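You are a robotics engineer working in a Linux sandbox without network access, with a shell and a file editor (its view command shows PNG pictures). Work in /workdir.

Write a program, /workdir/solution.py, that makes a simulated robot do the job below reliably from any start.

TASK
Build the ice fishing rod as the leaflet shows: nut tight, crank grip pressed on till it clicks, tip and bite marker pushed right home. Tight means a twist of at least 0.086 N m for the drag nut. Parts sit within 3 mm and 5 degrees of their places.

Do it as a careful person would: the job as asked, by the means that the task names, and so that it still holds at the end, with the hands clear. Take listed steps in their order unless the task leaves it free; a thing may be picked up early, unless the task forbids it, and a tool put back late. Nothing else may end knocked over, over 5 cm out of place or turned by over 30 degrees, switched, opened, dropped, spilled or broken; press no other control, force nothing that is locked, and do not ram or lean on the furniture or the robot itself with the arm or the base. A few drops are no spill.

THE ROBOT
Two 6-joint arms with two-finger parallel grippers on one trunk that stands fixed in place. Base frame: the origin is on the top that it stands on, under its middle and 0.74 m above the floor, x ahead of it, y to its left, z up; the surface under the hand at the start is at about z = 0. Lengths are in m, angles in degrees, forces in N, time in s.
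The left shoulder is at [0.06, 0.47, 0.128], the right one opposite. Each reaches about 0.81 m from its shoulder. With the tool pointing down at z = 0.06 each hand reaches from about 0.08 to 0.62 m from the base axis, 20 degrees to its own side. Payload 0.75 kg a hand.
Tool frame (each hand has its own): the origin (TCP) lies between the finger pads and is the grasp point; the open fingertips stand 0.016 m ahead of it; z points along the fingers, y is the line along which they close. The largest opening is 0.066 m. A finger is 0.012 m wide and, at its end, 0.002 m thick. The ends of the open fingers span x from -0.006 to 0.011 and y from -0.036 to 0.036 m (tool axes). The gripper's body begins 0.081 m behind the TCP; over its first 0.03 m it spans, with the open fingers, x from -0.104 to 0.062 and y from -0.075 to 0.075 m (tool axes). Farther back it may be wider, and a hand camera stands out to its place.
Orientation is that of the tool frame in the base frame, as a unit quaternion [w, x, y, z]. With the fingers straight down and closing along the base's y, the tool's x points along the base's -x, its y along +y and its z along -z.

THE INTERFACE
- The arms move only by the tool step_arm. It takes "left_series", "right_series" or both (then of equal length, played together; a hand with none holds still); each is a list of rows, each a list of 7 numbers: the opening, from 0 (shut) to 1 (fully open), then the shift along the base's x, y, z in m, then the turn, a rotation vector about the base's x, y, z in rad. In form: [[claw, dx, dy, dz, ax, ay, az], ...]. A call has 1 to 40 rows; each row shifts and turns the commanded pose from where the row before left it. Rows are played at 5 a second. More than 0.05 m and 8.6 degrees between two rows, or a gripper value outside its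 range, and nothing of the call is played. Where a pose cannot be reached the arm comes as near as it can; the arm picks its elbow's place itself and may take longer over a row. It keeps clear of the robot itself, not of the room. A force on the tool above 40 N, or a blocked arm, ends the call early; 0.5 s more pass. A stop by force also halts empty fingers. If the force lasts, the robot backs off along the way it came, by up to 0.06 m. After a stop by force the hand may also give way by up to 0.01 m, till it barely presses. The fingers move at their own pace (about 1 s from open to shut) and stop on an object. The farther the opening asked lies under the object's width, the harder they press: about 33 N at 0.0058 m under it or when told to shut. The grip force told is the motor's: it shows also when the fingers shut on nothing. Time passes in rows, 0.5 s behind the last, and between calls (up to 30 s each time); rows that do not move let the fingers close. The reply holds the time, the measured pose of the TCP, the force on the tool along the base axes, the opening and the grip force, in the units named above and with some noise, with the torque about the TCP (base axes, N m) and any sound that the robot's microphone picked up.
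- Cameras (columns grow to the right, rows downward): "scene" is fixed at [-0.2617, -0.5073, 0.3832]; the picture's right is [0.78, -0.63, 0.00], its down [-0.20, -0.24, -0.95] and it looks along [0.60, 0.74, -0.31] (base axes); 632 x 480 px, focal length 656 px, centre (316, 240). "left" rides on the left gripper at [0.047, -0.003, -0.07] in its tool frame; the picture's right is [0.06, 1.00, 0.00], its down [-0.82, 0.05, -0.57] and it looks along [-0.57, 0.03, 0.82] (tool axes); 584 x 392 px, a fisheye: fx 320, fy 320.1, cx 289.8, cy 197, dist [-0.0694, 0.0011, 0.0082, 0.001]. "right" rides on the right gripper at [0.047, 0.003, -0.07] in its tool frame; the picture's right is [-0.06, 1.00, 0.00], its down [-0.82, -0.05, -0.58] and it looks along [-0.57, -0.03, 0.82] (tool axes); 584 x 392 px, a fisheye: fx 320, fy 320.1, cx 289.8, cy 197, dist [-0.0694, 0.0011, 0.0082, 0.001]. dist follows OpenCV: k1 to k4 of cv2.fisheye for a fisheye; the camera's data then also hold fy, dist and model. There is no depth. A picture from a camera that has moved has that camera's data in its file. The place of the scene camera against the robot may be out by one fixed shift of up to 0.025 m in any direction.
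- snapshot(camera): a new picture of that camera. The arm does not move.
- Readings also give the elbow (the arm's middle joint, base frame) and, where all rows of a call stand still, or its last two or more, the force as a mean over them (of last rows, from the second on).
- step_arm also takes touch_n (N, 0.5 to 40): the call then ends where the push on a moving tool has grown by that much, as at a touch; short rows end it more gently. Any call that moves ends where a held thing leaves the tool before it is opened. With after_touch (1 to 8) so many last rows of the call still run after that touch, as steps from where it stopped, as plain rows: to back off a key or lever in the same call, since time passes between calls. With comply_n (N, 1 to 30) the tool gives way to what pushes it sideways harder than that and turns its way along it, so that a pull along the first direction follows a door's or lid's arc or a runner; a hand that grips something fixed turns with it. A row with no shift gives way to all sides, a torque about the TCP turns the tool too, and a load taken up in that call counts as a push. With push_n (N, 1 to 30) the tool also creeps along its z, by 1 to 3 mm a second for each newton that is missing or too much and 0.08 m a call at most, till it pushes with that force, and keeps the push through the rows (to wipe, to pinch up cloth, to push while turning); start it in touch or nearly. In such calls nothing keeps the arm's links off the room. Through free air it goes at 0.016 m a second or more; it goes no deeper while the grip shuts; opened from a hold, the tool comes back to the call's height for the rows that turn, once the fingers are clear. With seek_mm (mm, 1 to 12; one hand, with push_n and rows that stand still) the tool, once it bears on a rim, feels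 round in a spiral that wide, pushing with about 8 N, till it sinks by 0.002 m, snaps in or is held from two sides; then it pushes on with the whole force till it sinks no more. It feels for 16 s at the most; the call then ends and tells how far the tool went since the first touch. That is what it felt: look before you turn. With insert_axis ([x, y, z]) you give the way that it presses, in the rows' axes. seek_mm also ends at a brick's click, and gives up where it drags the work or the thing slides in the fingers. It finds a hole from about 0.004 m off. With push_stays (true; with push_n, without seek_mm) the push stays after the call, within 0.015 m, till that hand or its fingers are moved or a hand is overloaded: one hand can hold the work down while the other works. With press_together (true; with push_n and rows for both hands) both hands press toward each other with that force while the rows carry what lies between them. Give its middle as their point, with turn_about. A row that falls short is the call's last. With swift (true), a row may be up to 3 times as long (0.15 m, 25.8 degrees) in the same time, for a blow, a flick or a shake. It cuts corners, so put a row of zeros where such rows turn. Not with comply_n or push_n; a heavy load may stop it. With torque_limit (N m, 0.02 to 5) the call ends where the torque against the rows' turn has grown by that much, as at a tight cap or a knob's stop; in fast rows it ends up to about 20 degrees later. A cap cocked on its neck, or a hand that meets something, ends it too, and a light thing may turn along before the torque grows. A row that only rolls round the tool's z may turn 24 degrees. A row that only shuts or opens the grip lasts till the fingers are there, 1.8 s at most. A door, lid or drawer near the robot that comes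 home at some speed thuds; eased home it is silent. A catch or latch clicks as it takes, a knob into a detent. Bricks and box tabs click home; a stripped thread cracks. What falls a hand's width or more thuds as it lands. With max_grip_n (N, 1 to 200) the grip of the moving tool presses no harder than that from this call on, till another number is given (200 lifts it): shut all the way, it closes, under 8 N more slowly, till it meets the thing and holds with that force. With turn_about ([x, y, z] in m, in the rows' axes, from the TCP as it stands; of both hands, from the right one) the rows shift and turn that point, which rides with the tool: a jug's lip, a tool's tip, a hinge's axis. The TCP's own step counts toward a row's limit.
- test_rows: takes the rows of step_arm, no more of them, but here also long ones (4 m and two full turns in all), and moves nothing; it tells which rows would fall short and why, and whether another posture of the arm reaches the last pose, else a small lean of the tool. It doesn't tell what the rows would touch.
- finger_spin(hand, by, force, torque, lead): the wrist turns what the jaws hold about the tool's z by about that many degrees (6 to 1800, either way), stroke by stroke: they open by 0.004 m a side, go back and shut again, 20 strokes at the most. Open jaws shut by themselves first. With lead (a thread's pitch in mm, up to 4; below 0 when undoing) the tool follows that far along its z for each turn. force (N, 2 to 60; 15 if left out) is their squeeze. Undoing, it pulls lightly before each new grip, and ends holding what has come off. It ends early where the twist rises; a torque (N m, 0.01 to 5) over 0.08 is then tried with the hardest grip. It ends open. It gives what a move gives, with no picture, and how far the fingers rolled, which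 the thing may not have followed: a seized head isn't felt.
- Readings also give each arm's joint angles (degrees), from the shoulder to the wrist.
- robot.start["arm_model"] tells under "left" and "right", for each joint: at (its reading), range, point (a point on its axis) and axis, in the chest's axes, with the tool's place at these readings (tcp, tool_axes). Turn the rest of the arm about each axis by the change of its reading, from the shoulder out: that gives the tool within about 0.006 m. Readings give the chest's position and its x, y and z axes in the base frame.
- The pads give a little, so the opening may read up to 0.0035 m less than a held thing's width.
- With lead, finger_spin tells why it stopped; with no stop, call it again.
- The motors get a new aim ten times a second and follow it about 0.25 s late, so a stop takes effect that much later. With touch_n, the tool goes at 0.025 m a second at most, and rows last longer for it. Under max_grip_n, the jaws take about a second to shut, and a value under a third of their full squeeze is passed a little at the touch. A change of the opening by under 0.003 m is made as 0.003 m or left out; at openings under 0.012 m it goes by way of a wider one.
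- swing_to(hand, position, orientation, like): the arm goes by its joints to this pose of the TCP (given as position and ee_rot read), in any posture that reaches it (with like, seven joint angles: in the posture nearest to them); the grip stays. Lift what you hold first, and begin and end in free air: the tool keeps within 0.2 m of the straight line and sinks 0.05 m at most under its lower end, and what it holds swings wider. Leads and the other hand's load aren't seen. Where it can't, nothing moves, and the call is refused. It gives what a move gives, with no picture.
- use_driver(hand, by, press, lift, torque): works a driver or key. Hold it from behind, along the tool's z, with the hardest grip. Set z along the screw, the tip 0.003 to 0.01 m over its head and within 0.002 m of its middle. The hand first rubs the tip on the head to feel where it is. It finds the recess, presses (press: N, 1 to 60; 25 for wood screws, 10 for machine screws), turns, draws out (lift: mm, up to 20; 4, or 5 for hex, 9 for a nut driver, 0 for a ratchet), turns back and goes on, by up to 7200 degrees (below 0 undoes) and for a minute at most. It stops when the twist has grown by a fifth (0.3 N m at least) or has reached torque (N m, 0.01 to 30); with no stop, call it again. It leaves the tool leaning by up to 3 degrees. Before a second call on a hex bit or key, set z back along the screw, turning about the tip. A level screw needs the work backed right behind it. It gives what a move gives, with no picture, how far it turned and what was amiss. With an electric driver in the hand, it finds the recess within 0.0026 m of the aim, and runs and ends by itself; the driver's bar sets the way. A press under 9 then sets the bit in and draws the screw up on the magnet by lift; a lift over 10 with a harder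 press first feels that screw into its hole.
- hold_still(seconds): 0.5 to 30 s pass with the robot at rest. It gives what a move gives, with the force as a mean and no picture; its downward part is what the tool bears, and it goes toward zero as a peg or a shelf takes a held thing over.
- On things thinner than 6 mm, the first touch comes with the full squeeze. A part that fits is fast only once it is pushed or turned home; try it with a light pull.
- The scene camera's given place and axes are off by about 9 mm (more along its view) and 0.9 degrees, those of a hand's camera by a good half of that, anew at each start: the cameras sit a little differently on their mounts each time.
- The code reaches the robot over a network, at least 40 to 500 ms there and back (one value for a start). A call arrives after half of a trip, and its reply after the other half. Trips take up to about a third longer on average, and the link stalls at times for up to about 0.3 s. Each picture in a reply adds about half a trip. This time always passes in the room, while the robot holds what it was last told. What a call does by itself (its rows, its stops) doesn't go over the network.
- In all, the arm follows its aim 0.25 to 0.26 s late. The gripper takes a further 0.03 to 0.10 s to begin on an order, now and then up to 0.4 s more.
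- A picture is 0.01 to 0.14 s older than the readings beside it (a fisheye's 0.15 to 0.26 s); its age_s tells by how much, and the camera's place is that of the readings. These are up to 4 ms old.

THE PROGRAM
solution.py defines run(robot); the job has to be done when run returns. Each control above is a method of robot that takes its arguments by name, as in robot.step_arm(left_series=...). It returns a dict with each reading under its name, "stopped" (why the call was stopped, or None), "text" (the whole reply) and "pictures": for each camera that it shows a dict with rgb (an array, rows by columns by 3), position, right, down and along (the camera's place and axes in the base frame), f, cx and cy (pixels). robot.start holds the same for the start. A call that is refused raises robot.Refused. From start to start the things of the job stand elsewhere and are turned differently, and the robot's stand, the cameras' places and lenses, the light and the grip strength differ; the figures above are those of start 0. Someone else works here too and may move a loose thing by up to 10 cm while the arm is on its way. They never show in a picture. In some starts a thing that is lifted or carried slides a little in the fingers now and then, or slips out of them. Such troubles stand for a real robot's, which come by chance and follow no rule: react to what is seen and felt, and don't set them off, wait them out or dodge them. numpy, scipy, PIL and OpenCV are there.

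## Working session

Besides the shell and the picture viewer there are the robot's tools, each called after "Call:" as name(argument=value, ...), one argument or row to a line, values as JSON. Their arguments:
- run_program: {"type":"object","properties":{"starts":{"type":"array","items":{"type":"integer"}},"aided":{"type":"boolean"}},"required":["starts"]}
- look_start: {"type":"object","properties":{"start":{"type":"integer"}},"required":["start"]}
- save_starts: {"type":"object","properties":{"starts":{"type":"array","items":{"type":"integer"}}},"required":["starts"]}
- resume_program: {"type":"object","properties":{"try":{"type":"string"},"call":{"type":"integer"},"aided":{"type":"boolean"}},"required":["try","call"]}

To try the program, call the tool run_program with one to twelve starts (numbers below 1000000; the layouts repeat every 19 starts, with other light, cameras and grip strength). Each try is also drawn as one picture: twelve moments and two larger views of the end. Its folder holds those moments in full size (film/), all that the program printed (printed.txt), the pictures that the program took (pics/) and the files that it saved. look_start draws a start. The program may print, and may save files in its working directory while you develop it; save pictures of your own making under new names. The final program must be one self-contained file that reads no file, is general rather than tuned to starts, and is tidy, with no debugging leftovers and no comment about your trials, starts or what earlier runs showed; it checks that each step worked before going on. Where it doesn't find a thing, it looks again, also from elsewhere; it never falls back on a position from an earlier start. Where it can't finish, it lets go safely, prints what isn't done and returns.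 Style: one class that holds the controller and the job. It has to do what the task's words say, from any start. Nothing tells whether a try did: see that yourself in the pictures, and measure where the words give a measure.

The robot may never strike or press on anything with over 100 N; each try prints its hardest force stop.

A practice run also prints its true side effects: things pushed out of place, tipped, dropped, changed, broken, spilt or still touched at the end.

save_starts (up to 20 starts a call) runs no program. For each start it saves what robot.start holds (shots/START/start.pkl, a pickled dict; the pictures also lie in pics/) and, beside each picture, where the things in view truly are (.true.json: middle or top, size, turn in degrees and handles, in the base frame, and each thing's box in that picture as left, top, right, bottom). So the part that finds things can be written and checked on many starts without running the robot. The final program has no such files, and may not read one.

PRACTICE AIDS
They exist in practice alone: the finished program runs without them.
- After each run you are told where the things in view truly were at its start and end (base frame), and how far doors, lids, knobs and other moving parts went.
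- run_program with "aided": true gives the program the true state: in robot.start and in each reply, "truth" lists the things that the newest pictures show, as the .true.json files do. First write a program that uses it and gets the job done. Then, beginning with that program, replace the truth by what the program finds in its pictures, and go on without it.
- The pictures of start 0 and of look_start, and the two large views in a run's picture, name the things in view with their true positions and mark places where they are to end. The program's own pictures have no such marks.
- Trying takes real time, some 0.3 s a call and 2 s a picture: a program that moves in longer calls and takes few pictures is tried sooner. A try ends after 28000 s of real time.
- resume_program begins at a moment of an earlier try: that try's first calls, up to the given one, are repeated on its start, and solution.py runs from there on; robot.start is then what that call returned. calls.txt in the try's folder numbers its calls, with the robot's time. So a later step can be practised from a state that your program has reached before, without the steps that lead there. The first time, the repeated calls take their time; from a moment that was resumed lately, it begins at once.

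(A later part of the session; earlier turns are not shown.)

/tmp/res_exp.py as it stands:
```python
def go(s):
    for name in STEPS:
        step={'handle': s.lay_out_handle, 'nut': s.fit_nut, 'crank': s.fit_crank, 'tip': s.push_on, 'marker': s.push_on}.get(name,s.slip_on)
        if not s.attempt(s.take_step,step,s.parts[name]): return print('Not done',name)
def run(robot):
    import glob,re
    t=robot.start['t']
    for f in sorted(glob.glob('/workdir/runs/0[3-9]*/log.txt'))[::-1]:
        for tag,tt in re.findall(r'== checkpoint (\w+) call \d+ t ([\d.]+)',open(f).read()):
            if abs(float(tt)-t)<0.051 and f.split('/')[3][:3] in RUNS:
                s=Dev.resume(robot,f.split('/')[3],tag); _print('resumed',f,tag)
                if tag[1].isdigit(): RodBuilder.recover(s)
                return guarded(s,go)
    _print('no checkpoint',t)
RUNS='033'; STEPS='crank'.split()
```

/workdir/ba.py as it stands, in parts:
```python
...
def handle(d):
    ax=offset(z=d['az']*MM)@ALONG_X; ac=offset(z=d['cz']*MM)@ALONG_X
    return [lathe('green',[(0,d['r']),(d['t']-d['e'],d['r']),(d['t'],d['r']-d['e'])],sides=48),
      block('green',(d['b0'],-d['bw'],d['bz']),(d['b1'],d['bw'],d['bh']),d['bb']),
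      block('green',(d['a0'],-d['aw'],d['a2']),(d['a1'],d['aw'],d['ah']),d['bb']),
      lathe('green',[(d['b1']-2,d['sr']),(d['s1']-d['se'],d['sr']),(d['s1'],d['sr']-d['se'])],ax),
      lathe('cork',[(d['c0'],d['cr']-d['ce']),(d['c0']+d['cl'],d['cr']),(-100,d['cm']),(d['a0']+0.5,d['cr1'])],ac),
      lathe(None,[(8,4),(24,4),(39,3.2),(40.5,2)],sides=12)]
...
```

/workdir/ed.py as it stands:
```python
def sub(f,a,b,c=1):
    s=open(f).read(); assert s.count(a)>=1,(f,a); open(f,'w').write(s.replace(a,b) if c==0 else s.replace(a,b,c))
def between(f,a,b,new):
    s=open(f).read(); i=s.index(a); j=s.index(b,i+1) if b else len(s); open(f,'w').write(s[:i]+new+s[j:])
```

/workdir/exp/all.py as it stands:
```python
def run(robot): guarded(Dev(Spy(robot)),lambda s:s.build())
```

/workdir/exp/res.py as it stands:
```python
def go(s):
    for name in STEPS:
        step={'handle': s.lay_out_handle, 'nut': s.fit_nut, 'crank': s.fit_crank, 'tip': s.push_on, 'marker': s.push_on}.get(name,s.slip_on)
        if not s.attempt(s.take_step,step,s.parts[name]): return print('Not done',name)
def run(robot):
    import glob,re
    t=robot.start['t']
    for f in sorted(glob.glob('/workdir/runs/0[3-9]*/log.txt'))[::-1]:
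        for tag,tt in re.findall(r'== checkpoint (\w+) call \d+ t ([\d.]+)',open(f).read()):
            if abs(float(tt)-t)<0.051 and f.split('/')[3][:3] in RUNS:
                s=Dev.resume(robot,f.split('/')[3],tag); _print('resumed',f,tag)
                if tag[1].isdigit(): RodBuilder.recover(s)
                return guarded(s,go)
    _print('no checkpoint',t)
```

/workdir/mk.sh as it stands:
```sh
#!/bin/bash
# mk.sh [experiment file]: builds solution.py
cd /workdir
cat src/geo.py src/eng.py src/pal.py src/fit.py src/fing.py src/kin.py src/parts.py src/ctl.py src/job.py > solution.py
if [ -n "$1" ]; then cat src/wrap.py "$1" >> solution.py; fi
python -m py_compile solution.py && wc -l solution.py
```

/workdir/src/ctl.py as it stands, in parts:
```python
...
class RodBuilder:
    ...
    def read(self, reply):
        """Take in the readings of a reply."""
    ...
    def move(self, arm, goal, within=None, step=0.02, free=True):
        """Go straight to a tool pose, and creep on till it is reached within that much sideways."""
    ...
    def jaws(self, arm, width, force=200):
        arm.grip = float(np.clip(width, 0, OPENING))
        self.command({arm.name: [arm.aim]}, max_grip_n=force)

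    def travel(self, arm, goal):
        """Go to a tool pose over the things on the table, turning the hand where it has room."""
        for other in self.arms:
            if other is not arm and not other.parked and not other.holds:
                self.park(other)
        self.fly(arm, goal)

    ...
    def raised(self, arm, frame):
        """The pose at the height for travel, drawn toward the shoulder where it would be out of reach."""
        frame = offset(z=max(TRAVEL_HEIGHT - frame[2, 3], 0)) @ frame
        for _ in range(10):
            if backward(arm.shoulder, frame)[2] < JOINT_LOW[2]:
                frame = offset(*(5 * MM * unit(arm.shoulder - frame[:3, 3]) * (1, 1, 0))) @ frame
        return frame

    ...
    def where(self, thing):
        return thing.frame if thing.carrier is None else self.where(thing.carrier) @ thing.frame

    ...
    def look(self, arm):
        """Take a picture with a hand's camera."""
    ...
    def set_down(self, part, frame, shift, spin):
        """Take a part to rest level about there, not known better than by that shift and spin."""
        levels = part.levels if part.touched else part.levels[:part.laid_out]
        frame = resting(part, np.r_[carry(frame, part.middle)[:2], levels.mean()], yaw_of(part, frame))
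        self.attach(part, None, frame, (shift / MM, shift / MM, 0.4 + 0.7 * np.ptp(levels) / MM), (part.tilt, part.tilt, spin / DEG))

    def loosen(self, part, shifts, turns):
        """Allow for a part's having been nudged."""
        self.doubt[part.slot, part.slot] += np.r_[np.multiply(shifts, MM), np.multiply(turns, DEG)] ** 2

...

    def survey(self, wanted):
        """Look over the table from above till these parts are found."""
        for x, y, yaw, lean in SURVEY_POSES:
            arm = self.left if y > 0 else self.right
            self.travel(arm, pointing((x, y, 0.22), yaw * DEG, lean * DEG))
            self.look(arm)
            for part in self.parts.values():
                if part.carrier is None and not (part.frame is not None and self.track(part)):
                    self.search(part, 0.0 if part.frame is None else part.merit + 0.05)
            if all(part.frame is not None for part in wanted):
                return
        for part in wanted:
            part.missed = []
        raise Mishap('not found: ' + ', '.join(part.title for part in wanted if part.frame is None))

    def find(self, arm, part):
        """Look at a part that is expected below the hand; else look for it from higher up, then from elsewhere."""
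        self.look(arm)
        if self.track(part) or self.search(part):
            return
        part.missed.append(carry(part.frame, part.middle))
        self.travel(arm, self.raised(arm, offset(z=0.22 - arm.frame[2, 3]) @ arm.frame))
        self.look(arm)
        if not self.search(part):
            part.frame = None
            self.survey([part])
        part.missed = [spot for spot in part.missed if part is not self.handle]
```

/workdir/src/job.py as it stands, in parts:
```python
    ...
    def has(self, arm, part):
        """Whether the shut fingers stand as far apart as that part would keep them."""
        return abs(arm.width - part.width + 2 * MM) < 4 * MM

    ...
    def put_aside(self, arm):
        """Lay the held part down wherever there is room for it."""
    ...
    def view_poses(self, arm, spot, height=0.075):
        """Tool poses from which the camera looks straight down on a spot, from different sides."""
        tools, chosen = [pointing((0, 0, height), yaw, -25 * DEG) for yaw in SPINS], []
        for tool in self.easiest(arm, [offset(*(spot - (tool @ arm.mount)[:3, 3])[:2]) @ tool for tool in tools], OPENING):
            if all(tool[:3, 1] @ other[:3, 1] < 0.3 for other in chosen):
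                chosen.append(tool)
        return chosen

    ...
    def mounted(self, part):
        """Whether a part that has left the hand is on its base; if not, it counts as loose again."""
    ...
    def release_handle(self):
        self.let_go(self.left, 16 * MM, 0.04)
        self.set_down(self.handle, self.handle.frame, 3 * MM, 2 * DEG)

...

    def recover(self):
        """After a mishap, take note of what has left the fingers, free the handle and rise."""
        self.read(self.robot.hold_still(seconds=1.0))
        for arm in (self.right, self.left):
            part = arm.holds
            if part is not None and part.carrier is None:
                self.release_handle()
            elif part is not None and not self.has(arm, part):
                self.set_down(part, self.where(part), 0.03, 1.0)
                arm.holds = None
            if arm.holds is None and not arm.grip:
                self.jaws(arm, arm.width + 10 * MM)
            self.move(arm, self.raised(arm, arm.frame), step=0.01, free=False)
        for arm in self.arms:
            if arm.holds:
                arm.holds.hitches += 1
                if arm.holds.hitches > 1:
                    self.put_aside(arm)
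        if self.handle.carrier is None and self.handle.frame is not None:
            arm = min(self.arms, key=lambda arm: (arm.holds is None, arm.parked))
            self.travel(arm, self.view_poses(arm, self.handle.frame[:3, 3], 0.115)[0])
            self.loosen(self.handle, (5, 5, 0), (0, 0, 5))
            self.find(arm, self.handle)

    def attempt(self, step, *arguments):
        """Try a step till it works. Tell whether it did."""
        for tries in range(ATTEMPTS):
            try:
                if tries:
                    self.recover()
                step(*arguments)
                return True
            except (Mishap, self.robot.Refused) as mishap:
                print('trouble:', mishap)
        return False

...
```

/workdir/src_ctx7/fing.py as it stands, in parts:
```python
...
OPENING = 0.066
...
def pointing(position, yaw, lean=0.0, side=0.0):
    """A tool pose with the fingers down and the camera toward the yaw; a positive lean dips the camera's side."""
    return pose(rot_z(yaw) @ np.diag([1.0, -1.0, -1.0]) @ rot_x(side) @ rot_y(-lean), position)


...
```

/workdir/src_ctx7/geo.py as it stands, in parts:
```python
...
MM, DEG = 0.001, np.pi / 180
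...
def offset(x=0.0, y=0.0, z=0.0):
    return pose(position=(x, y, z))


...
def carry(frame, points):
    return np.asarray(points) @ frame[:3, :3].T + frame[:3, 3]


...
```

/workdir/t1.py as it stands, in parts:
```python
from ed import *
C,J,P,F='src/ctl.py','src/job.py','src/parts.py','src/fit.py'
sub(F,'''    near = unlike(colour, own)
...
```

```bash
cd /workdir && cat src/geo.py src/eng.py src/pal.py src/fit.py src/fing.py src/kin.py
```

```text
from types import SimpleNamespace as Record

import cv2
import numpy as np
from scipy.ndimage import percentile_filter
from scipy.spatial import ConvexHull
from scipy.spatial.transform import Rotation

MM, DEG = 0.001, np.pi / 180
UP = np.array([0.0, 0.0, 1.0])


# ---------------------------------------------------------------- geometry

def turn(vector):
    return Rotation.from_rotvec(vector).as_matrix()


def turn_vector(matrix):
    return Rotation.from_matrix(matrix).as_rotvec()


def rot_x(angle):
    c, s = np.cos(angle), np.sin(angle)
    return np.array([[1, 0, 0], [0, c, -s], [0, s, c]])


def rot_y(angle):
    c, s = np.cos(angle), np.sin(angle)
    return np.array([[c, 0, s], [0, 1, 0], [-s, 0, c]])


def rot_z(angle):
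    c, s = np.cos(angle), np.sin(angle)
    return np.array([[c, -s, 0], [s, c, 0], [0, 0, 1]])


def pose(rotation=np.eye(3), position=(0, 0, 0)):
    frame = np.eye(4)
    frame[:3, :3], frame[:3, 3] = rotation, position
    return frame


def offset(x=0.0, y=0.0, z=0.0):
    return pose(position=(x, y, z))


def inverse(frame):
    return pose(frame[:3, :3].T, -frame[:3, :3].T @ frame[:3, 3])


def carry(frame, points):
    return np.asarray(points) @ frame[:3, :3].T + frame[:3, 3]


def unit(vectors):
    return vectors / (np.linalg.norm(vectors, axis=-1, keepdims=True) + 1e-12)


def heading(vector):
    return np.arctan2(vector[1], vector[0])


def wrap(angle):
    return (angle + np.pi) % (2 * np.pi) - np.pi


def swing(start, end):
    """The shortest rotation that takes one direction to another."""
    normal = np.cross(start, end)
    return turn(unit(normal) * np.arctan2(np.linalg.norm(normal), np.dot(start, end)))


# ---------------------------------------------------------------- shapes

def solid(colour, points):
    """A convex piece: its corners, its faces' planes, and its edges with the faces that meet there."""
    points = np.asarray(points, float)
    hull = ConvexHull(points)
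    _, first, face = np.unique(hull.equations.round(5) + 0.0, axis=0, return_index=True, return_inverse=True)
    face = face.ravel()
    own, corner = np.divmod(np.arange(3 * len(face)), 3)
    other = hull.neighbors[own, corner]
    keep = (own < other) & (face[own] != face[other])
    edges = np.c_[hull.simplices[own, (corner + 1) % 3], hull.simplices[own, (corner + 2) % 3]]
    middle = (points.min(0) + points.max(0)) / 2
    return Record(colour=colour, points=points, planes=hull.equations[first], edges=edges[keep],
                  faces=np.c_[face[own], face[other]][keep], middle=middle,
                  radius=np.linalg.norm(points - middle, axis=1).max())


def lathe(colour, profile, frame=np.eye(4), sides=36):
    """A round piece about the frame's z, from (height, radius) pairs in mm."""
    angles = np.arange(sides) * 2 * np.pi / sides
    points = [(r * np.cos(a), r * np.sin(a), z) for z, r in profile for a in angles]
    return solid(colour, carry(frame, np.array(points) * MM))


def block(colour, low, high, bevel=0.0):
    """A box between two corners in mm, with bevelled edges."""
    middle, half = np.add(low, high) / 2, np.subtract(high, low) / 2
    signs = np.array([(x, y, z) for x in (-1, 1) for y in (-1, 1) for z in (-1, 1)])
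    return solid(colour, np.vstack([middle + signs * (half - bevel * (1 - e)) for e in np.eye(3)]) * MM)


def skin(solids, spacing=0.012):
    """Points along the edges of solids, about that far apart."""
    points = []
    for piece in solids:
        dense = np.vstack([np.linspace(*ends, int(np.linalg.norm(ends[1] - ends[0]) / spacing) + 2)
                           for ends in piece.points[piece.edges]])
        points.append(dense[np.unique((2 * dense / spacing).round(), axis=0, return_index=True)[1]])
    return np.vstack(points)


def distance_to(pieces, points, margins=0.0, limit=0.04):
    """The least distance from points to the (solid, frame) pieces beyond each point's margin, up to a limit."""
    margins = np.broadcast_to(margins, len(points))
    for piece, frame in pieces:
        near = np.linalg.norm(points - carry(frame, piece.middle), axis=1) < piece.radius + limit + margins
        if near.any():
            beyond = carry(inverse(frame), points[near]) @ piece.planes[:, :3].T + piece.planes[:, 3]
            limit = min(limit, (beyond.max(1) - margins[near]).min())
    return limit


# ---------------------------------------------------------------- cameras

def bent(view, angle):
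    k, square = view.dist, angle * angle
    return angle * (1 + square * (k[0] + square * (k[1] + square * (k[2] + square * k[3]))))


def to_pixels(view, points):
    local = (points - view.pose[:3, 3]) @ view.pose[:3, :3]
    aside = np.hypot(local[..., 0], local[..., 1]) + 1e-12
    angle = np.minimum(np.arctan2(aside, local[..., 2]), 1.6)
    return view.centre + view.focal * (bent(view, angle) / aside)[..., None] * local[..., :2]


def to_rays(view, pixels):
    flat = (np.asarray(pixels, float) - view.centre) / view.focal
    table = np.linspace(0, 1.6, 800)
    angle = np.interp(np.linalg.norm(flat, axis=-1), bent(view, table), table)[..., None]
    return np.concatenate([unit(flat) * np.sin(angle), np.cos(angle)], -1) @ view.pose[:3, :3].T


def to_level(view, pixels, height):
    """Where the pixels' rays meet the level plane at that height."""
    rays, eye = to_rays(view, pixels), view.pose[:3, 3]
    return eye + rays * ((height - eye[2]) / np.minimum(rays[..., 2], -0.05))[..., None]


def sample(image, pixels):
    pixels = pixels.astype(np.float32)
    return cv2.remap(image, pixels[..., 0], pixels[..., 1], cv2.INTER_LINEAR, borderMode=cv2.BORDER_REPLICATE)


def first_hit(eye, rays, pieces):
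    """For each ray, the number of the first of the (solid, frame) pieces that it meets, or -1, and how far."""
    which, depth = np.full(len(rays), -1), np.full(len(rays), np.inf)
    for number, (piece, frame) in enumerate(pieces):
        start, ways = carry(inverse(frame), eye), rays @ frame[:3, :3]
        toward = piece.middle - start
        near = np.flatnonzero(toward @ toward - np.maximum(ways @ toward, 0) ** 2 < piece.radius ** 2)
        slope = ways[near] @ piece.planes[:, :3].T
        meet = -(piece.planes[:, :3] @ start + piece.planes[:, 3]) / np.where(slope == 0, 1e-12, slope)
        enter = np.where(slope < 0, meet, 0).max(1)
        hit = (enter < np.where(slope >= 0, meet, np.inf).min(1)) & (enter < depth[near])
        which[near[hit]], depth[near[hit]] = number, enter[hit]
    return which, depth


def outline(view, solids, frame, others=(), count=260):
    """Points on the visible colour borders of a part, with their outward normals in the picture."""
    eye = view.pose[:3, 3]
    local_eye = carry(inverse(frame), eye)
    starts, ends, owners = [], [], []
    for number, piece in enumerate(solids):
        if piece.colour:
            front = piece.planes[:, :3] @ local_eye + piece.planes[:, 3] > 0
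            edges = piece.edges[front[piece.faces[:, 0]] != front[piece.faces[:, 1]]]
            starts.append(piece.points[edges[:, 0]])
            ends.append(piece.points[edges[:, 1]])
            owners.append(np.full(len(edges), number))
    starts, ends, owners = np.vstack(starts), np.vstack(ends), np.concatenate(owners)
    lengths = np.linalg.norm(unit(starts - local_eye) - unit(ends - local_eye), axis=1) * view.focal[0]
    total = np.cumsum(lengths)
    spacing = max(total[-1] / count, 1.5)
    along = np.arange(spacing / 2, total[-1], spacing)
    edge = np.searchsorted(total, along)
    share = ((total[edge] - along) / lengths[edge])[:, None]
    points, owner = ends[edge] + share * (starts[edge] - ends[edge]), owners[edge]
    out = unit(np.cross(starts[edge] - local_eye, ends[edge] - local_eye))
    middles = np.array([piece.middle for piece in solids])[owner]
    out *= np.sign(np.sum(out * (points - middles), 1))[:, None]
    pixels = to_pixels(view, carry(frame, points))
    tangent = unit(to_pixels(view, carry(frame, points + 1e-5 * unit(ends[edge] - starts[edge]))) - pixels)
    normals = tangent[:, ::-1] * (1, -1)
    normals *= np.sign(np.sum(normals * (to_pixels(view, carry(frame, points + 1e-5 * out)) - pixels), 1))[:, None]
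    pieces = [(piece, frame) for piece in solids] + list(others)
    colours = np.array([piece.colour or '' for piece, _ in pieces] + ['open'])
    inner, _ = first_hit(eye, to_rays(view, pixels - 1.5 * normals), pieces)
    outer, behind = first_hit(eye, to_rays(view, pixels + 1.5 * normals), pieces)
    distance = np.linalg.norm(points - local_eye, axis=1)
    keep = (colours[inner] == colours[owner]) & (inner < len(solids)) & (colours[outer] != colours[owner])
    keep &= (behind > distance - MM) & (colours[outer] != '')
    wanted = colours[owner[keep]]
    keep &= sample(view.depth, pixels[None])[0] > np.where(colours[owner] == 'black', 8.9, distance + MM)
    return Record(points=points[keep], pixels=pixels[keep], normals=normals[keep], owner=owner[keep],
                  inside=colours[owner[keep]], outside=colours[outer[keep]], wanted=wanted)
CONTRAST = np.array([[0.33, 1.0, 0.0], [0.34, -1.0, -1.0], [0.33, 0.0, 1.0]])
FAINT = 0.015
SHADING = np.array([0.0, -0.18, 0.16])
PALETTE = {  # usual tone and its spread
    'green': ((-0.85, -0.44, -0.21), (0.55, 0.14, 0.08)),
    'red': ((-0.7, 0.92, 0.0), (0.6, 0.24, 0.09)),
    'black': ((-1.45, 0.1, 0.02), (0.36, 0.15, 0.11)),
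    'cork': ((-0.4, 0.2, -0.29), (0.45, 0.045, 0.06)),
    'brass': ((-0.9, 0.29, -0.88), (0.55, 0.075, 0.15)),
    'yellow': ((-0.3, 0.1, -0.8), (0.5, 0.065, 0.18)),
    'orange': ((-0.65, 0.66, -0.78), (0.5, 0.1, 0.18)),
    'white': ((-0.1, 0.04, -0.02), (0.65, 0.06, 0.06)),
}


# ---------------------------------------------------------------- seeing

def tones(rgb):
    """Log brightness, and log red and blue against green."""
    logs = np.log(np.maximum(rgb, 0) + 0.06)
    return np.stack([logs.mean(-1), logs[..., 0] - logs[..., 1], logs[..., 2] - logs[..., 1]], -1)


def unlike(colour, tone):
    """How far tones lie from a colour of the palette, in its spreads; in shade colours are warmer and vary more."""
    usual, spread = PALETTE[colour]
    light = (tone[..., :1] - usual[0]) * (colour != 'black')
    return np.linalg.norm((tone - usual - light * SHADING) / spread / (1 - np.minimum(light, 0) * (0, 0.7, 0.7)), axis=-1)


def borders_on(colour, own, beyond):
    """How well two tones pass for that colour and for something else next to it, from 0 to 1."""
    near = unlike(colour, own)
    if colour == 'brass':  # glare washes its colour out
        near = np.where(own[..., 0] > np.maximum(beyond[..., 0] + 0.2, 0), np.minimum(near, 2), near)
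    if colour == 'white':
        stands_out = np.clip(0.7 + (own - beyond)[..., 0] / 0.15, 0.6, 1)
    else:
        stands_out = np.clip(0.15 + (unlike(colour, beyond) - near) / 0.8, 0.05, 1)
    return np.exp(-0.5 * np.maximum(near - 2, 0) ** 2) * stands_out


def make_view(picture, frame):
    """A picture with its camera, its colours balanced on the table top."""
    rgb = cv2.GaussianBlur(picture['rgb'].astype(np.float32) / 255, (0, 0), 0.6)
    some = rgb[::3, ::3].reshape(-1, 3)
    light, red, blue = tones(some).T
    plain = (light > np.percentile(light, 95) - 0.55) & (red < 0.22) & (red > -0.1) & (blue > -0.3)
    white = np.median(some[plain] if plain.sum() > 100 else some, axis=0)
    view = Record(rgb=rgb / white, pose=frame, dist=picture['dist'], centre=np.array([picture['cx'], picture['cy']]),
                  focal=np.array([picture['f'], picture['fy']]), maps={})
    rows, columns = np.indices(rgb.shape[:2])
    inside = np.hypot(columns - view.centre[0], rows - view.centre[1]) < 0.95 * view.focal[0]
    view.free = np.pad(inside[3:-3, 3:-3], 3).astype(np.float32)
    view.depth = 9 * view.free
    return view


def clearness(marks, inner, outer, step):
    """How much like their colour borders the marks look, from the colours on either side and the step between."""
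    fits, known = np.ones(inner.shape[:2]), np.isin(marks.inside, [*PALETTE, 'end'])
    sides = tones(inner), tones(outer)
    for colour in PALETTE:
        for rows, (own, beyond) in ((marks.inside == colour, sides), ((marks.outside == colour) & ~known, sides[::-1])):
            if rows.any():
                fits[rows] = borders_on(colour, own[rows], beyond[rows])
    slope = np.linalg.norm(step @ CONTRAST, axis=-1) / np.sqrt((inner + outer).mean(-1) / 2 + 0.15)
    return fits * slope ** 2 / (slope ** 2 + FAINT ** 2), slope


def find_borders(view, marks, reach):
    """Look along each mark's normal for its colour border: how far out it lies, and how clear it is."""
    steps = np.arange(-reach - 3, reach + 3.01, 0.5)
    line = marks.pixels[:, None] + steps[:, None] * marks.normals[:, None]
    aside = (marks.normals[:, ::-1] * (1, -1))[:, None]
    colours = sum(sample(view.rgb, line + k * aside) for k in (-1, 0, 1)) / 3
    clear, slope = clearness(marks, (colours[:, :-12] + colours[:, 2:-10]) / 2, (colours[:, 10:-2] + colours[:, 12:]) / 2,
                             colours[:, 7:-5] - colours[:, 5:-7])
    peak = np.zeros(slope.shape, bool)
    peak[:, 1:-1] = (slope[:, 1:-1] >= slope[:, :-2]) & (slope[:, 1:-1] > slope[:, 2:])
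    clear *= peak
    best = np.argmax(clear * np.sqrt(slope) / (1 + 0.5 * (steps[6:-6] / reach) ** 2), 1).clip(1, slope.shape[1] - 2)
    rows = np.arange(len(best))
    before, at, after = (slope[rows, best + k] for k in (-1, 0, 1))
    between = np.clip((before - after) / (2 * (before - 2 * at + after) - 1e-9), -1, 1)
    return steps[6:-6][best] + 0.5 * between, clear[rows, best]


def pixel_slopes(view, marks, frame, centre):
    """How far each mark moves along its normal with a shift of the part and a turn about the centre."""
    points = carry(frame, marks.points)
    moved = np.stack([to_pixels(view, points + 1e-6 * e) for e in np.eye(3)], 1) - to_pixels(view, points)[:, None]
    slopes = np.sum(moved * marks.normals[:, None], -1) / 1e-6
    return np.c_[slopes, np.cross(points - centre, slopes)]


def change(frame, step, centre):
    """The frame turned about the centre and shifted."""
    rotation = turn(step[3:])
    return pose(rotation, centre + step[:3] - rotation @ centre) @ frame


def difference(frame, other, middle):
    """The shift of the part's middle and the turn that lead from the other frame to this one."""
    return np.r_[carry(frame, middle) - carry(other, middle), turn_vector(frame[:3, :3] @ other[:3, :3].T)]


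def fit(view, part, frame, prior, firmness, others=(), reaches=(8, 5, 3, 2, 2)):
    """Move a part's frame till its outline lies on the picture's borders, held by a prior of that information."""
    for reach in reaches:
        marks = outline(view, part.solids, frame, others)
        if len(marks.points) < 12:
            return Record(frame=frame, score=0.0)
        gaps, clear = find_borders(view, marks, reach)
        centre = carry(frame, part.middle)
        slopes = pixel_slopes(view, marks, frame, centre)
        drift, step = difference(frame, prior, part.middle), np.zeros(6)
        for width in np.geomspace(reach, max(0.25 * reach, 0.7), 5):
            weights = clear / (1 + ((gaps - slopes @ step) / width) ** 2) ** 2 / (0.6 + 0.35 * reach) ** 2
            information = slopes.T @ (weights[:, None] * slopes)
            step = np.linalg.solve(information + firmness, slopes.T @ (weights * gaps) - firmness @ drift)
        frame = change(frame, step, centre)
    support = clear * np.exp(-0.5 * (gaps - slopes @ step) ** 2)
    seen = len(gaps) / len(marks.wanted)
    return Record(frame=frame, score=support.mean() * min(seen / 0.25, 1), seen=seen, information=information,
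                  pull=firmness @ (drift + step), marks=marks, support=support)


def firm(shift, tilt, spin, axis=UP, rise=None):
    """The information of a prior from its spreads: across and along an axis, against and about it."""
    along = np.outer(axis, axis)
    information = np.zeros((6, 6))
    information[:3, :3] = (np.eye(3) - along) / shift ** 2 + along / (rise or shift) ** 2
    information[3:, 3:] = (np.eye(3) - along) / tilt ** 2 + along / spin ** 2
    return information


# ---------------------------------------------------------------- the hands

OPENING = 0.066


def finger_solids(width, colour=None):
    """Both fingers at that opening in the tool frame: the tapered ends, then the knuckles."""
    end = [(x, y, 16) for x in (-1.2, 8.7) for y in (0, 1.6)] + [(x, y, -14) for x in (-12.1, 14.4) for y in (3, 15.6)]
    knuckle = [(x, y, -14) for x in (-12, 15) for y in (3, 16)] + [(x, y, -34) for x in (-19, 24) for y in (5, 44)]
    knuckle += [(x, y, -62) for x in (-26, 30) for y in (7, 52)]
    return [solid(shade, (np.array(points) + (0, width / 2 / MM, 0)) * (1, side, 1) * MM)
            for points, shade in ((end, colour), (knuckle, None)) for side in (-1, 1)]


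def hand_shape(width):
    """The hand at that opening: its solids, points on them, and the room that each point is to keep."""
    fingers = finger_solids(width)
    body = [block(None, (-38, -75, -115), (38, 75, -81)), block(None, (25, -22, -110), (62, 22, -64)),
            block(None, (-108, -28, -160), (-20, 28, -88)), block(None, (-45, -45, -230), (45, 45, -115))]
    groups = [(skin(fingers[:2], 0.005), MM), (skin(fingers[2:]), 4 * MM), (skin(body, 0.016), 8 * MM)]
    return Record(solids=fingers + body, points=np.vstack([points for points, _ in groups]),
                  margins=np.concatenate([np.full(len(points), margin) for points, margin in groups]))


def pointing(position, yaw, lean=0.0, side=0.0):
    """A tool pose with the fingers down and the camera toward the yaw; a positive lean dips the camera's side."""
    return pose(rot_z(yaw) @ np.diag([1.0, -1.0, -1.0]) @ rot_x(side) @ rot_y(-lean), position)


def mask_fingers(view, width, tool):
    """Note in a view which pixels the fingers cover, with a margin, and how far off they are there."""
    rows, columns = view.free.shape
    grid = np.stack(np.meshgrid(np.arange(0.5, columns, 2), np.arange(0.5, rows, 2)), -1)
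    pieces = [(piece, tool) for piece in finger_solids(width)]
    _, depth = first_hit(view.pose[:3, 3], to_rays(view, grid.reshape(-1, 2)), pieces)
    depth = cv2.resize(np.minimum(depth, 9).reshape(grid.shape[:2]), (columns, rows), interpolation=cv2.INTER_NEAREST)
    view.depth = (cv2.erode(depth, np.ones((7, 7), np.uint8)) * view.free).astype(np.float32)
    view.free = (view.depth > 1).astype(np.float32)


# ---------------------------------------------------------------- the arms' kinematics

UPPER_ARM, FOREARM, WRIST_TO_TCP = 0.3059, 0.3, 0.1997
JOINT_LOW = np.array([-170, -88, 14, -170, 14, -167]) * DEG
JOINT_HIGH = np.array([170, 78, 160, 170, 120, 166]) * DEG
STIFFNESS = np.array([140, 400, 550, 60, 250, 16])
LEAST_RETURN = np.array([0.025, 0.07, 0.05, 0.08, 0.08, 0.3]) * DEG
ZERO_SPREAD = np.array([1.0, 0.7, 0.8, 2.5, 2.0, 2.5]) * DEG
SAG_SPREAD = np.array([0.15, 0.2, 0.2, 0.3, 0.3, 0.3]) * DEG


def forward(shoulder, joints):
    upper = rot_z(joints[0]) @ rot_y(joints[1])
    fore = upper @ rot_y(joints[2])
    tool = fore @ rot_z(joints[3]) @ rot_y(joints[4]) @ rot_z(joints[5])
    return pose(tool, shoulder + UPPER_ARM * upper[:, 2] + FOREARM * fore[:, 2] + WRIST_TO_TCP * tool[:, 2])


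def backward(shoulder, tool):
    """The joint angles for a tool pose, with the elbow up."""
    wrist = tool[:3, 3] - WRIST_TO_TCP * tool[:3, 2] - shoulder
    bend = np.arccos(np.clip((wrist @ wrist - UPPER_ARM ** 2 - FOREARM ** 2) / (2 * UPPER_ARM * FOREARM), -1, 1))
    lift = np.arctan2(np.hypot(*wrist[:2]), wrist[2]) - np.arctan2(FOREARM * np.sin(bend), UPPER_ARM + FOREARM * np.cos(bend))
    rest = (rot_z(heading(wrist)) @ rot_y(lift + bend)).T @ tool[:3, :3]
    return np.array([heading(wrist), lift, bend, np.arctan2(rest[1, 2], rest[0, 2]),
                     np.arccos(np.clip(rest[2, 2], -1, 1)), np.arctan2(rest[2, 1], -rest[2, 0])])


def jacobian(shoulder, joints, point):
    """How a point that rides with the tool shifts, and how the tool turns, with each joint."""
    tool = forward(shoulder, joints)
    local = carry(inverse(tool), point)
    return np.array([difference(forward(shoulder, joints + 1e-5 * e), tool, local) for e in np.eye(6)]).T / 1e-5


def slack(joints):
    """How far the joints stay from their limits."""
    return min((joints - JOINT_LOW).min(), (JOINT_HIGH - joints).min())


def friction(joints):
    """How far each joint trails its aim when it moves."""
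    reach = UPPER_ARM * np.sin(joints[1]) + FOREARM * np.sin(joints[1] + joints[2])
    return np.array([0.17, 0.28 + 1.85 * reach, 0.5, 0.1, 0.24, 0.2]) * DEG


def straight(shoulder, start, goal, step):
    """Joint angles along a straight line between two tool poses, turning as the joints would."""
    first, last = backward(shoulder, start), backward(shoulder, goal)
    count = int(max(np.linalg.norm(goal[:3, 3] - start[:3, 3]) / step, np.abs(last - first).max() / (8 * DEG))) + 1
    path = []
    for share in np.arange(1, count + 1) / count:
        even = first + share * (last - first)
        joints = backward(shoulder, pose(forward(shoulder, even)[:3, :3], start[:3, 3] + share * (goal - start)[:3, 3]))
        path.append(joints if slack(joints) > -4 * DEG and np.abs(joints - even).max() < 50 * DEG else even)
    return path
```

```bash
cd /workdir && cat lg.sh sm.sh res.sh; ls runs | tail -20; grep -n "trouble\|checkpoint\|TRUE " runs/036_start27/log.txt | cut -c1-170 | head -80
```

```text
#!/bin/bash
# lg.sh RUN [from-checkpoint] [n lines]
f=runs/$1/log.txt
if [ -n "$2" ]; then sed -n "/== checkpoint $2 /,\$p" $f; else cat $f; fi | sed -e "s/ None \[.stops so far[^]]*\]//" | grep -v '!!$' | sed -e 's/; the commanded pose is now the measured one//g' -e 's/ zero L.*//' -e 's/  */ /g' | cut -c1-${4:-170} | head -${3:-60}
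#!/bin/bash
# sm.sh RUNNO : checkpoints per start
for d in runs/$1_start*; do echo -n "${d##*start}: "; grep -h checkpoint $d/log.txt | awk '{ if ($3 ~ /^r[0-9]/) printf "%s ", $3; else printf "%s:%s ", $3,$5}'; tail -1 $d/log.txt; done
#!/bin/bash
# res.sh RUN step step.. : resume build
r=$1; shift; (cat exp/res.py; echo "RUNS='$r'; STEPS='$*'.split()") > /tmp/res_exp.py; ./mk.sh /tmp/res_exp.py
032_start15
032_start16
032_start17
032_start18
033_start19
033_start20
033_start21
033_start22
033_start23
033_start24
033_start32
033_start34
033_start35
033_start37
034_start24
035_start37
036_start25
036_start26
036_start27
036_start28
41:    TRUE handle ([0.212, 0.072, 0.02], [0.0, 0.041], 'yaw', -76.0, 'tilt', 0)
42:trouble: test drop handle
43:== checkpoint r51 call 51 t 62.2 zero L [-0.1  0.  -0.3 -1.4  0.3 -1.4] R [-0.1 -0.3 -0.3 -1.   1.4  0.3]
59:    TRUE handle ([0.195, 0.037, 0.02], [0.0, 0.041], 'yaw', -90.0, 'tilt', 0)
60:== checkpoint handle call 92 t 108.8 zero L [ 0.4  0.2 -0.5 -1.4  0.4 -1.4] R [ 0.2 -0.2 -0.2 -0.9  1.1  1.2]
68:    TRUE cork ([0.32, 0.138, 0.002], [0.0, 0.003], 'yaw', -11.0, 'tilt', 0)
69:trouble: test drop cork
70:== checkpoint r109 call 109 t 135.1 zero L [ 0.4  0.2 -0.5 -1.4  0.4 -1.4] R [ 0.2 -0.2 -0.2 -0.9  1.1  1.1]
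104:  [211] p45 track cork ok 0.90/1.00 s0 err [-0.2 -2.  -0.1] on handle [ 0.2 -0.6  7.9] axis [ 3.   0.  57.2] TRUE z [0.008, 0.011] tilt 0
105:    TRUE cork ([0.299, 0.002, 0.01], [0.008, 0.011], 'yaw', -65.0, 'tilt', 0)
106:== checkpoint cork call 211 t 260.8 zero L [ 0.4  0.2 -0.5 -1.4  0.4 -1.5] R [ 0.2 -0.2 -0.2 -0.9  1.1  1.2]
114:    TRUE spool ([0.169, -0.034, 0.008], [-0.01, 0.026], 'yaw', 68.0, 'tilt', 168)
115:trouble: test drop spool
116:== checkpoint r233 call 233 t 286.5 zero L [ 0.4  0.2 -0.5 -1.4  0.4 -1.4] R [ 0.  -0.2 -0.2 -0.7  1.2  1. ]
164:  [361] p72 track spool ok 0.94/1.00 s20 err [-0.2 -3.2 12. ] on handle [-0.8  0.2 13.2] axis [ 5.   2.1 57. ] TRUE z [0.001, 0.035] tilt 173
165:    TRUE spool ([0.214, 0.002, 0.018], [0.001, 0.035], 'yaw', 119.0, 'tilt', 173)
166:== checkpoint spool call 361 t 440.2 zero L [ 0.3  0.3 -0.6 -1.4  0.4 -1.5] R [-0.   0.6 -1.3 -0.3  2.2  1.2]
175:    TRUE brass ([0.327, 0.098, 0.001], [0.0, 0.002], 'yaw', -35.0, 'tilt', 180)
176:trouble: test drop brass
177:== checkpoint r382 call 382 t 473.1 zero L [ 0.2  0.3 -0.6 -1.4  0.4 -1.5] R [-0.   0.6 -1.3 -0.3  2.2  1.2]
230:trouble: the brass washer does not go on
231:== checkpoint r542 call 542 t 674.1 zero L [ 0.2  0.3 -0.6 -1.4  0.4 -1.5] R [-0.   0.6 -1.3 -0.3  2.2  1.2]
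253:trouble: the brass washer does not go on
254:== checkpoint r634 call 634 t 781.5 zero L [ 0.2  0.3 -0.6 -1.4  0.4 -1.5] R [-0.   0.6 -1.3 -0.3  2.2  1.2]
286:trouble: the brass washer does not go on
287:== checkpoint r765 call 765 t 952.4 zero L [ 0.3  0.3 -0.6 -1.5  0.4 -1.5] R [-0.   0.6 -1.3 -0.3  2.2  1.2]
309:trouble: the brass washer does not go on
310:== checkpoint r860 call 860 t 1066.4 zero L [ 0.3  0.3 -0.6 -1.4  0.4 -1.5] R [-0.   0.6 -1.3 -0.3  2.2  1.2]
342:trouble: the brass washer does not go on
343:== checkpoint r993 call 993 t 1238.8 zero L [ 0.2  0.3 -0.6 -1.4  0.4 -1.5] R [-0.   0.6 -1.3 -0.3  2.2  1.2]
```

```bash
cd /workdir && grep -h "TRUE [a-z]* (" runs/036_start2[5-8]/log.txt | cut -c1-120 | awk '{print}' | grep -v "^  \[" | head -50; grep -n "trouble" runs/033_start*/log.txt runs/032_start*/log.txt runs/031_start*/log.txt | cut -c1-170
```

```text
    TRUE handle ([0.243, 0.237, 0.02], [0.0, 0.041], 'yaw', -100.0, 'tilt', 0)
    TRUE handle ([0.311, 0.046, 0.02], [0.0, 0.041], 'yaw', -88.0, 'tilt', 0)
    TRUE cork ([0.384, 0.139, 0.002], [0.0, 0.003], 'yaw', -44.0, 'tilt', 0)
    TRUE cork ([0.268, -0.034, 0.01], [0.008, 0.011], 'yaw', -140.0, 'tilt', 0)
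    TRUE spool ([0.209, 0.063, 0.012], [0.0, 0.025], 'yaw', -132.0, 'tilt', 0)
    TRUE handle ([0.219, 0.035, 0.02], [0.0, 0.041], 'yaw', -90.0, 'tilt', 0)
    TRUE cork ([0.391, 0.139, 0.01], [0.008, 0.011], 'yaw', -88.0, 'tilt', 0)
    TRUE cork ([0.174, -0.044, 0.01], [0.008, 0.011], 'yaw', -60.0, 'tilt', 0)
    TRUE spool ([0.083, -0.15, 0.012], [0.0, 0.025], 'yaw', -102.0, 'tilt', 0)
    TRUE spool ([0.249, 0.013, 0.023], [0.011, 0.036], 'yaw', -33.0, 'tilt', 0)
    TRUE brass ([0.317, 0.049, 0.001], [0.0, 0.002], 'yaw', -56.0, 'tilt', 0)
    TRUE brass ([0.191, -0.032, 0.026], [0.025, 0.027], 'yaw', -30.0, 'tilt', 0)
    TRUE nut ([0.341, 0.09, 0.007], [0.0, 0.014], 'yaw', -131.0, 'tilt', 0)
    TRUE nut ([0.251, 0.01, 0.034], [0.027, 0.041], 'yaw', 160.0, 'tilt', 0)
    TRUE crank ([0.21, 0.104, 0.006], [-0.003, 0.015], 'yaw', -151.0, 'tilt', 88)
    TRUE crank ([0.271, 0.018, 0.038], [0.025, 0.05], 'yaw', 1.0, 'tilt', 0)
    TRUE tip ([0.132, -0.351, 0.006], [-0.007, 0.018], 'yaw', -4.0, 'tilt', 20)
    TRUE tip ([0.204, -0.157, 0.013], [0.004, 0.023], 'yaw', -91.0, 'tilt', 17)
    TRUE marker ([0.35, -0.137, 0.02], [0.013, 0.027], 'yaw', -100.0, 'tilt', 15)
    TRUE marker ([0.191, -0.266, 0.011], [0.004, 0.018], 'yaw', -93.0, 'tilt', 3)
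    TRUE handle ([0.212, 0.072, 0.02], [0.0, 0.041], 'yaw', -76.0, 'tilt', 0)
    TRUE handle ([0.195, 0.037, 0.02], [0.0, 0.041], 'yaw', -90.0, 'tilt', 0)
    TRUE cork ([0.32, 0.138, 0.002], [0.0, 0.003], 'yaw', -11.0, 'tilt', 0)
    TRUE cork ([0.299, 0.002, 0.01], [0.008, 0.011], 'yaw', -65.0, 'tilt', 0)
    TRUE spool ([0.169, -0.034, 0.008], [-0.01, 0.026], 'yaw', 68.0, 'tilt', 168)
    TRUE spool ([0.214, 0.002, 0.018], [0.001, 0.035], 'yaw', 119.0, 'tilt', 173)
    TRUE brass ([0.327, 0.098, 0.001], [0.0, 0.002], 'yaw', -35.0, 'tilt', 180)
    TRUE handle ([0.198, 0.122, 0.02], [0.0, 0.041], 'yaw', -152.0, 'tilt', 0)
runs/033_start21/log.txt:161:trouble: no grasp for the crank grip is within reach
runs/033_start22/log.txt:91:trouble: the brass washer is not seen on the spindle
runs/033_start22/log.txt:105:trouble: the brass washer is not seen on the spindle
runs/033_start22/log.txt:197:trouble: no grasp for the crank grip is within reach
runs/033_start24/log.txt:174:trouble: no grasp for the crank grip is within reach
runs/033_start24/log.txt:215:trouble: the crank grip has not clicked
runs/033_start24/log.txt:233:trouble: the crank grip has not clicked
runs/033_start32/log.txt:81:trouble: the brass washer is not seen on the spindle
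runs/033_start35/log.txt:37:trouble: stopped in row 15 (left hand): the held thing left the tool; the commanded pose is now the measured one
runs/033_start37/log.txt:181:trouble: the crank grip has not clicked
runs/032_start13/log.txt:84:trouble: the brass washer is not seen on the spindle
runs/032_start13/log.txt:168:trouble: no grasp for the crank grip is within reach
runs/032_start13/log.txt:295:trouble: the bite marker is not home
runs/032_start14/log.txt:161:trouble: no grasp for the crank grip is within reach
runs/032_start14/log.txt:222:trouble: the tip is not home
runs/032_start15/log.txt:286:trouble: the bite marker is not home
runs/032_start16/log.txt:326:trouble: the bite marker is not home
runs/032_start16/log.txt:383:trouble: the bite marker is not home
runs/032_start16/log.txt:454:trouble: the bite marker is not home
runs/032_start16/log.txt:526:trouble: the bite marker is not home
runs/032_start17/log.txt:170:trouble: the right hand cannot reach where it is to go
runs/032_start18/log.txt:264:trouble: the bite marker is not home
runs/031_start10/log.txt:235:trouble: the bite marker is not home
runs/031_start10/log.txt:255:trouble: the bite marker is not home
runs/031_start10/log.txt:275:trouble: the bite marker is not home
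runs/031_start10/log.txt:295:trouble: the bite marker is not home
runs/031_start10/log.txt:315:trouble: the bite marker is not home
runs/031_start10/log.txt:335:trouble: the bite marker is not home
runs/031_start12/log.txt:49:trouble: not found: handle
runs/031_start12/log.txt:92:trouble: not found: handle
runs/031_start12/log.txt:135:trouble: not found: handle
runs/031_start12/log.txt:179:trouble: not found: handle
runs/031_start12/log.txt:222:trouble: not found: handle
runs/031_start12/log.txt:266:trouble: not found: handle
runs/031_start12/log.txt:306:trouble: not found: handle
runs/031_start12/log.txt:349:trouble: not found: handle
runs/031_start12/log.txt:393:trouble: not found: handle
runs/031_start12/log.txt:436:trouble: not found: handle
runs/031_start12/log.txt:480:trouble: not found: handle
runs/031_start12/log.txt:523:trouble: not found: handle
runs/031_start9/log.txt:158:trouble: the spool is not where it was
```

```bash
cd /workdir && cp -r src src_ctx8 && python - <<'E'
from ed import *
between('src/job.py','    def recover(self):','    def attempt(self','''    def look_for(self, part):
        """Look from above for a loose part that may have moved."""
        arm = min(self.arms, key=lambda arm: (arm.holds is None, arm.parked))
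        self.travel(arm, self.view_poses(arm, carry(part.frame, part.middle), 0.115)[0])
        self.loosen(part, (5, 5, 0), (0, 0, 5))
        self.find(arm, part)

    def recover(self):
        """After a mishap, free the handle, rise, and look for the handle and for what has left the fingers."""
        self.read(self.robot.hold_still(seconds=1.0))
        fallen = None
        for arm in (self.right, self.left):
            part = arm.holds
            if part is not None and part.carrier is None:
                self.release_handle()
            elif part is not None and not self.has(arm, part):
                self.set_down(part, self.where(part), 0.03, 1.0)
                arm.holds, fallen = None, part
            if arm.holds is None and not arm.grip:
                self.jaws(arm, arm.width + 10 * MM)
            self.move(arm, self.raised(arm, arm.frame), step=0.01, free=False)
        for arm in self.arms:
            if arm.holds is None:
                arm.grip = OPENING
            elif arm.holds.hitches:
                self.put_aside(arm)
            else:
                arm.holds.hitches = 1
        if self.handle.carrier is None and self.handle.frame is not None:
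            self.look_for(self.handle)
        if fallen is not None and fallen is not self.handle and not self.mounted(fallen):
            self.look_for(fallen)

''')
sub('src/ctl.py','''            arm = self.left if y > 0 else self.right
            self.travel(arm, pointing((x, y, 0.22), yaw * DEG, lean * DEG))
            self.look(arm)
''','''            self.overlook(self.left if y > 0 else self.right, pointing((x, y, 0.22), yaw * DEG, lean * DEG))
''')
sub('src/ctl.py','''    def survey(self, wanted):''','''    def overlook(self, arm, tool):
        """Take a picture from high up, with empty fingers out of the way."""
        self.travel(arm, tool)
        if not arm.holds and arm.grip < OPENING:
            self.jaws(arm, OPENING)
        self.look(arm)

    def survey(self, wanted):''')
sub('src/ctl.py','''        self.travel(arm, self.raised(arm, offset(z=0.22 - arm.frame[2, 3]) @ arm.frame))
        self.look(arm)
''','''        self.overlook(arm, self.raised(arm, offset(z=0.22 - arm.frame[2, 3]) @ arm.frame))
''')
E
grep -n "def between" -A8 ed.py; sed -n '/def look_for/,/def take_step/p' src/job.py | head -60; ./lg.sh 036_start25 cork 70 | tail -52
```

```text
3:def between(f,a,b,new):
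4-    s=open(f).read(); i=s.index(a); j=s.index(b,i+1) if b else len(s); open(f,'w').write(s[:i]+new+s[j:])
    def look_for(self, part):
        """Look from above for a loose part that may have moved."""
        arm = min(self.arms, key=lambda arm: (arm.holds is None, arm.parked))
        self.travel(arm, self.view_poses(arm, carry(part.frame, part.middle), 0.115)[0])
        self.loosen(part, (5, 5, 0), (0, 0, 5))
        self.find(arm, part)

    def recover(self):
        """After a mishap, free the handle, rise, and look for the handle and for what has left the fingers."""
        self.read(self.robot.hold_still(seconds=1.0))
        fallen = None
        for arm in (self.right, self.left):
            part = arm.holds
            if part is not None and part.carrier is None:
                self.release_handle()
            elif part is not None and not self.has(arm, part):
                self.set_down(part, self.where(part), 0.03, 1.0)
                arm.holds, fallen = None, part
            if arm.holds is None and not arm.grip:
                self.jaws(arm, arm.width + 10 * MM)
            self.move(arm, self.raised(arm, arm.frame), step=0.01, free=False)
        for arm in self.arms:
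            if arm.holds is None:
                arm.grip = OPENING
            elif arm.holds.hitches:
                self.put_aside(arm)
            else:
                arm.holds.hitches = 1
        if self.handle.carrier is None and self.handle.frame is not None:
            self.look_for(self.handle)
        if fallen is not None and fallen is not self.handle and not self.mounted(fallen):
            self.look_for(fallen)

    def attempt(self, step, *arguments):
        """Try a step till it works. Tell whether it did."""
        for tries in range(ATTEMPTS):
            try:
                if tries:
                    self.recover()
                step(*arguments)
                return True
            except (Mishap, self.robot.Refused) as mishap:
                print('trouble:', mishap)
        return False

    def take_step(self, step, part):
 [269] p51 track handle ok 0.83/0.56 s0 err [-11.1 -7.9 -0.1] yaw -0.9
 before grip handle [-38.5 0.3 26.9]
 [273] jaws left 0 -> 22.9 force 32.7
 [276] p52 track handle ok 0.91/0.45 s0 err [-10.4 -7.7 31.9] yaw -0.7 in hand [-38.3 0.1 26.7] axis [ 0.1 -0.2 -57.3]
 [280] step_arm !! stopped in row 1 (left hand): the force on the tool passed its limit at 40 N (the readings are from after the stop) ['stops so far: 1, the hardest at 4
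 [280] jaws left 31 -> 31.0 force 0.1
 [283] p53 track handle FAIL 0.35/0.62 s0 err [-3.1 -7.6 0. ] yaw -4.8
 [289] p55 track spool FAIL 0.03/0.28 s0 err [ 38.2 -96.8 0. ]
 [289] p55 track brass ok 0.81/0.86 s0 err [ -5.4 -11.6 -0. ]
 [289] p55 track nut ok 0.97/1.00 s0 err [-5.8 -8.2 1.3]
 [292] p56 track spool ok 0.64/0.73 s12 err [-8.1 -8. -0. ]
 [292] p56 track nut ok 0.98/1.00 s0 err [-5.5 -8.5 1. ]
 [295] p57 track brass ok 0.94/1.00 s0 err [ -5. -12. -0.]
 [295] p57 track nut ok 0.97/0.50 s0 err [-5.4 -8.6 1. ]
 [295] p57 track crank ok 0.91/1.00 s1 err [-2.2 -8.8 0. ]
 [295] p57 track tip ok 0.93/0.93 s0 err [ -8.6 -13.6 -0. ] yaw -1.5
 [295] p57 track marker ok 0.94/1.00 s0 err [-10.2 -11.6 -0. ] yaw -1.5
 [298] p58 track spool ok 0.57/1.00 s0 err [-7.7 -8. -0. ]
 [298] p58 track marker ok 0.86/0.57 s0 err [ -9.2 -12.2 -0. ] yaw -1.3
 [302] p59 track spool FAIL 0.22/0.73 s0 err [-8. -7.6 -0. ]
 [302] p59 track tip ok 0.77/1.00 s2 err [ -7.5 -13.2 -0. ] yaw -0.7
 [302] p59 track marker ok 0.77/1.00 s1 err [ -7.9 -11.2 0. ] yaw -1.0
 [305] p60 track spool ok 0.54/0.15 s0 err [-6.3 -6.6 -0. ]
 [305] p60 track tip ok 0.93/0.68 s2 err [ -5.8 -11. -0. ] yaw -0.3
 [305] p60 track marker ok 0.91/0.42 s1 err [-6. -9.3 0. ] yaw -0.7
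 [308] p61 track tip ok 0.97/0.89 s3 err [-4.9 -9.4 0. ] yaw -0.1
 [308] p61 track marker ok 0.94/1.00 s0 err [-5.1 -8.3 0. ] yaw -0.3
 [311] p62 track tip ok 0.97/0.48 s3 err [-4.1 -8.3 -0. ] yaw -0.2
 [314] p63 track tip FAIL 0.40/0.11 s0 err [-4.1 -8.3 -0. ] yaw -0.2
 [314] p63 track marker ok 0.93/1.00 s1 err [-4.1 -7.3 0. ] yaw -0.2
 [324] p66 track spool ok 0.93/0.42 s0 err [-3.4 -5.1 -0.1]
 [324] p66 track nut ok 0.97/1.00 s0 err [-3.2 -6. 0.7]
 [327] p67 track brass ok 0.92/1.00 s0 err [-1.6 -7.9 -0.1]
 [327] p67 track crank ok 0.93/1.00 s3 err [-1.3 -6.1 0.6]
 [330] p68 track brass ok 0.94/0.35 s0 err [-1.5 -8.2 -0.1]
 [330] p68 track nut ok 0.97/1.00 s0 err [-2.8 -6.4 0.4]
 [333] p69 track spool ok 0.87/0.81 s0 err [-3.4 -5.7 -0.1]
 [333] p69 track nut ok 0.99/1.00 s1 err [-2.7 -6.6 0.7]
 [333] p69 track tip ok 0.88/0.25 s0 err [-3.5 -9.2 0. ] yaw -0.2
trouble: not found: handle
== checkpoint r333 call 333 t 517.5
 [340] p70 track spool FAIL 0.38/0.57 s0 err [-3.3 -6.3 -0.1]
 [340] p70 track brass ok 0.81/1.00 s0 err [-1.3 -8.4 -0.1]
 [340] p70 track nut ok 0.97/1.00 s0 err [-2.6 -6.6 0.6]
 [343] p71 track spool ok 0.64/0.80 s0 err [-3.4 -6.4 -0.1]
 [343] p71 track nut ok 0.98/1.00 s0 err [-2.6 -6.6 0.6]
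 [346] p72 track brass ok 0.96/1.00 s0 err [-1.3 -8.5 -0.1]
 [346] p72 track nut ok 0.97/0.57 s0 err [-2.6 -6.6 0.6]
 [346] p72 track crank ok 0.86/1.00 s1 err [-1. -6.4 0.5]
 [346] p72 track tip ok 0.93/0.99 s0 err [-3.3 -9.3 0. ] yaw -0.2
 [346] p72 track marker ok 0.92/1.00 s0 err [-3.8 -8.4 0. ] yaw -0.2
 [349] p73 track spool ok 0.56/1.00 s0 err [-3.3 -6.6 -0.1]
```

```bash
cd /workdir && ./mk.sh exp/all.py
```

```text
1880 solution.py
```

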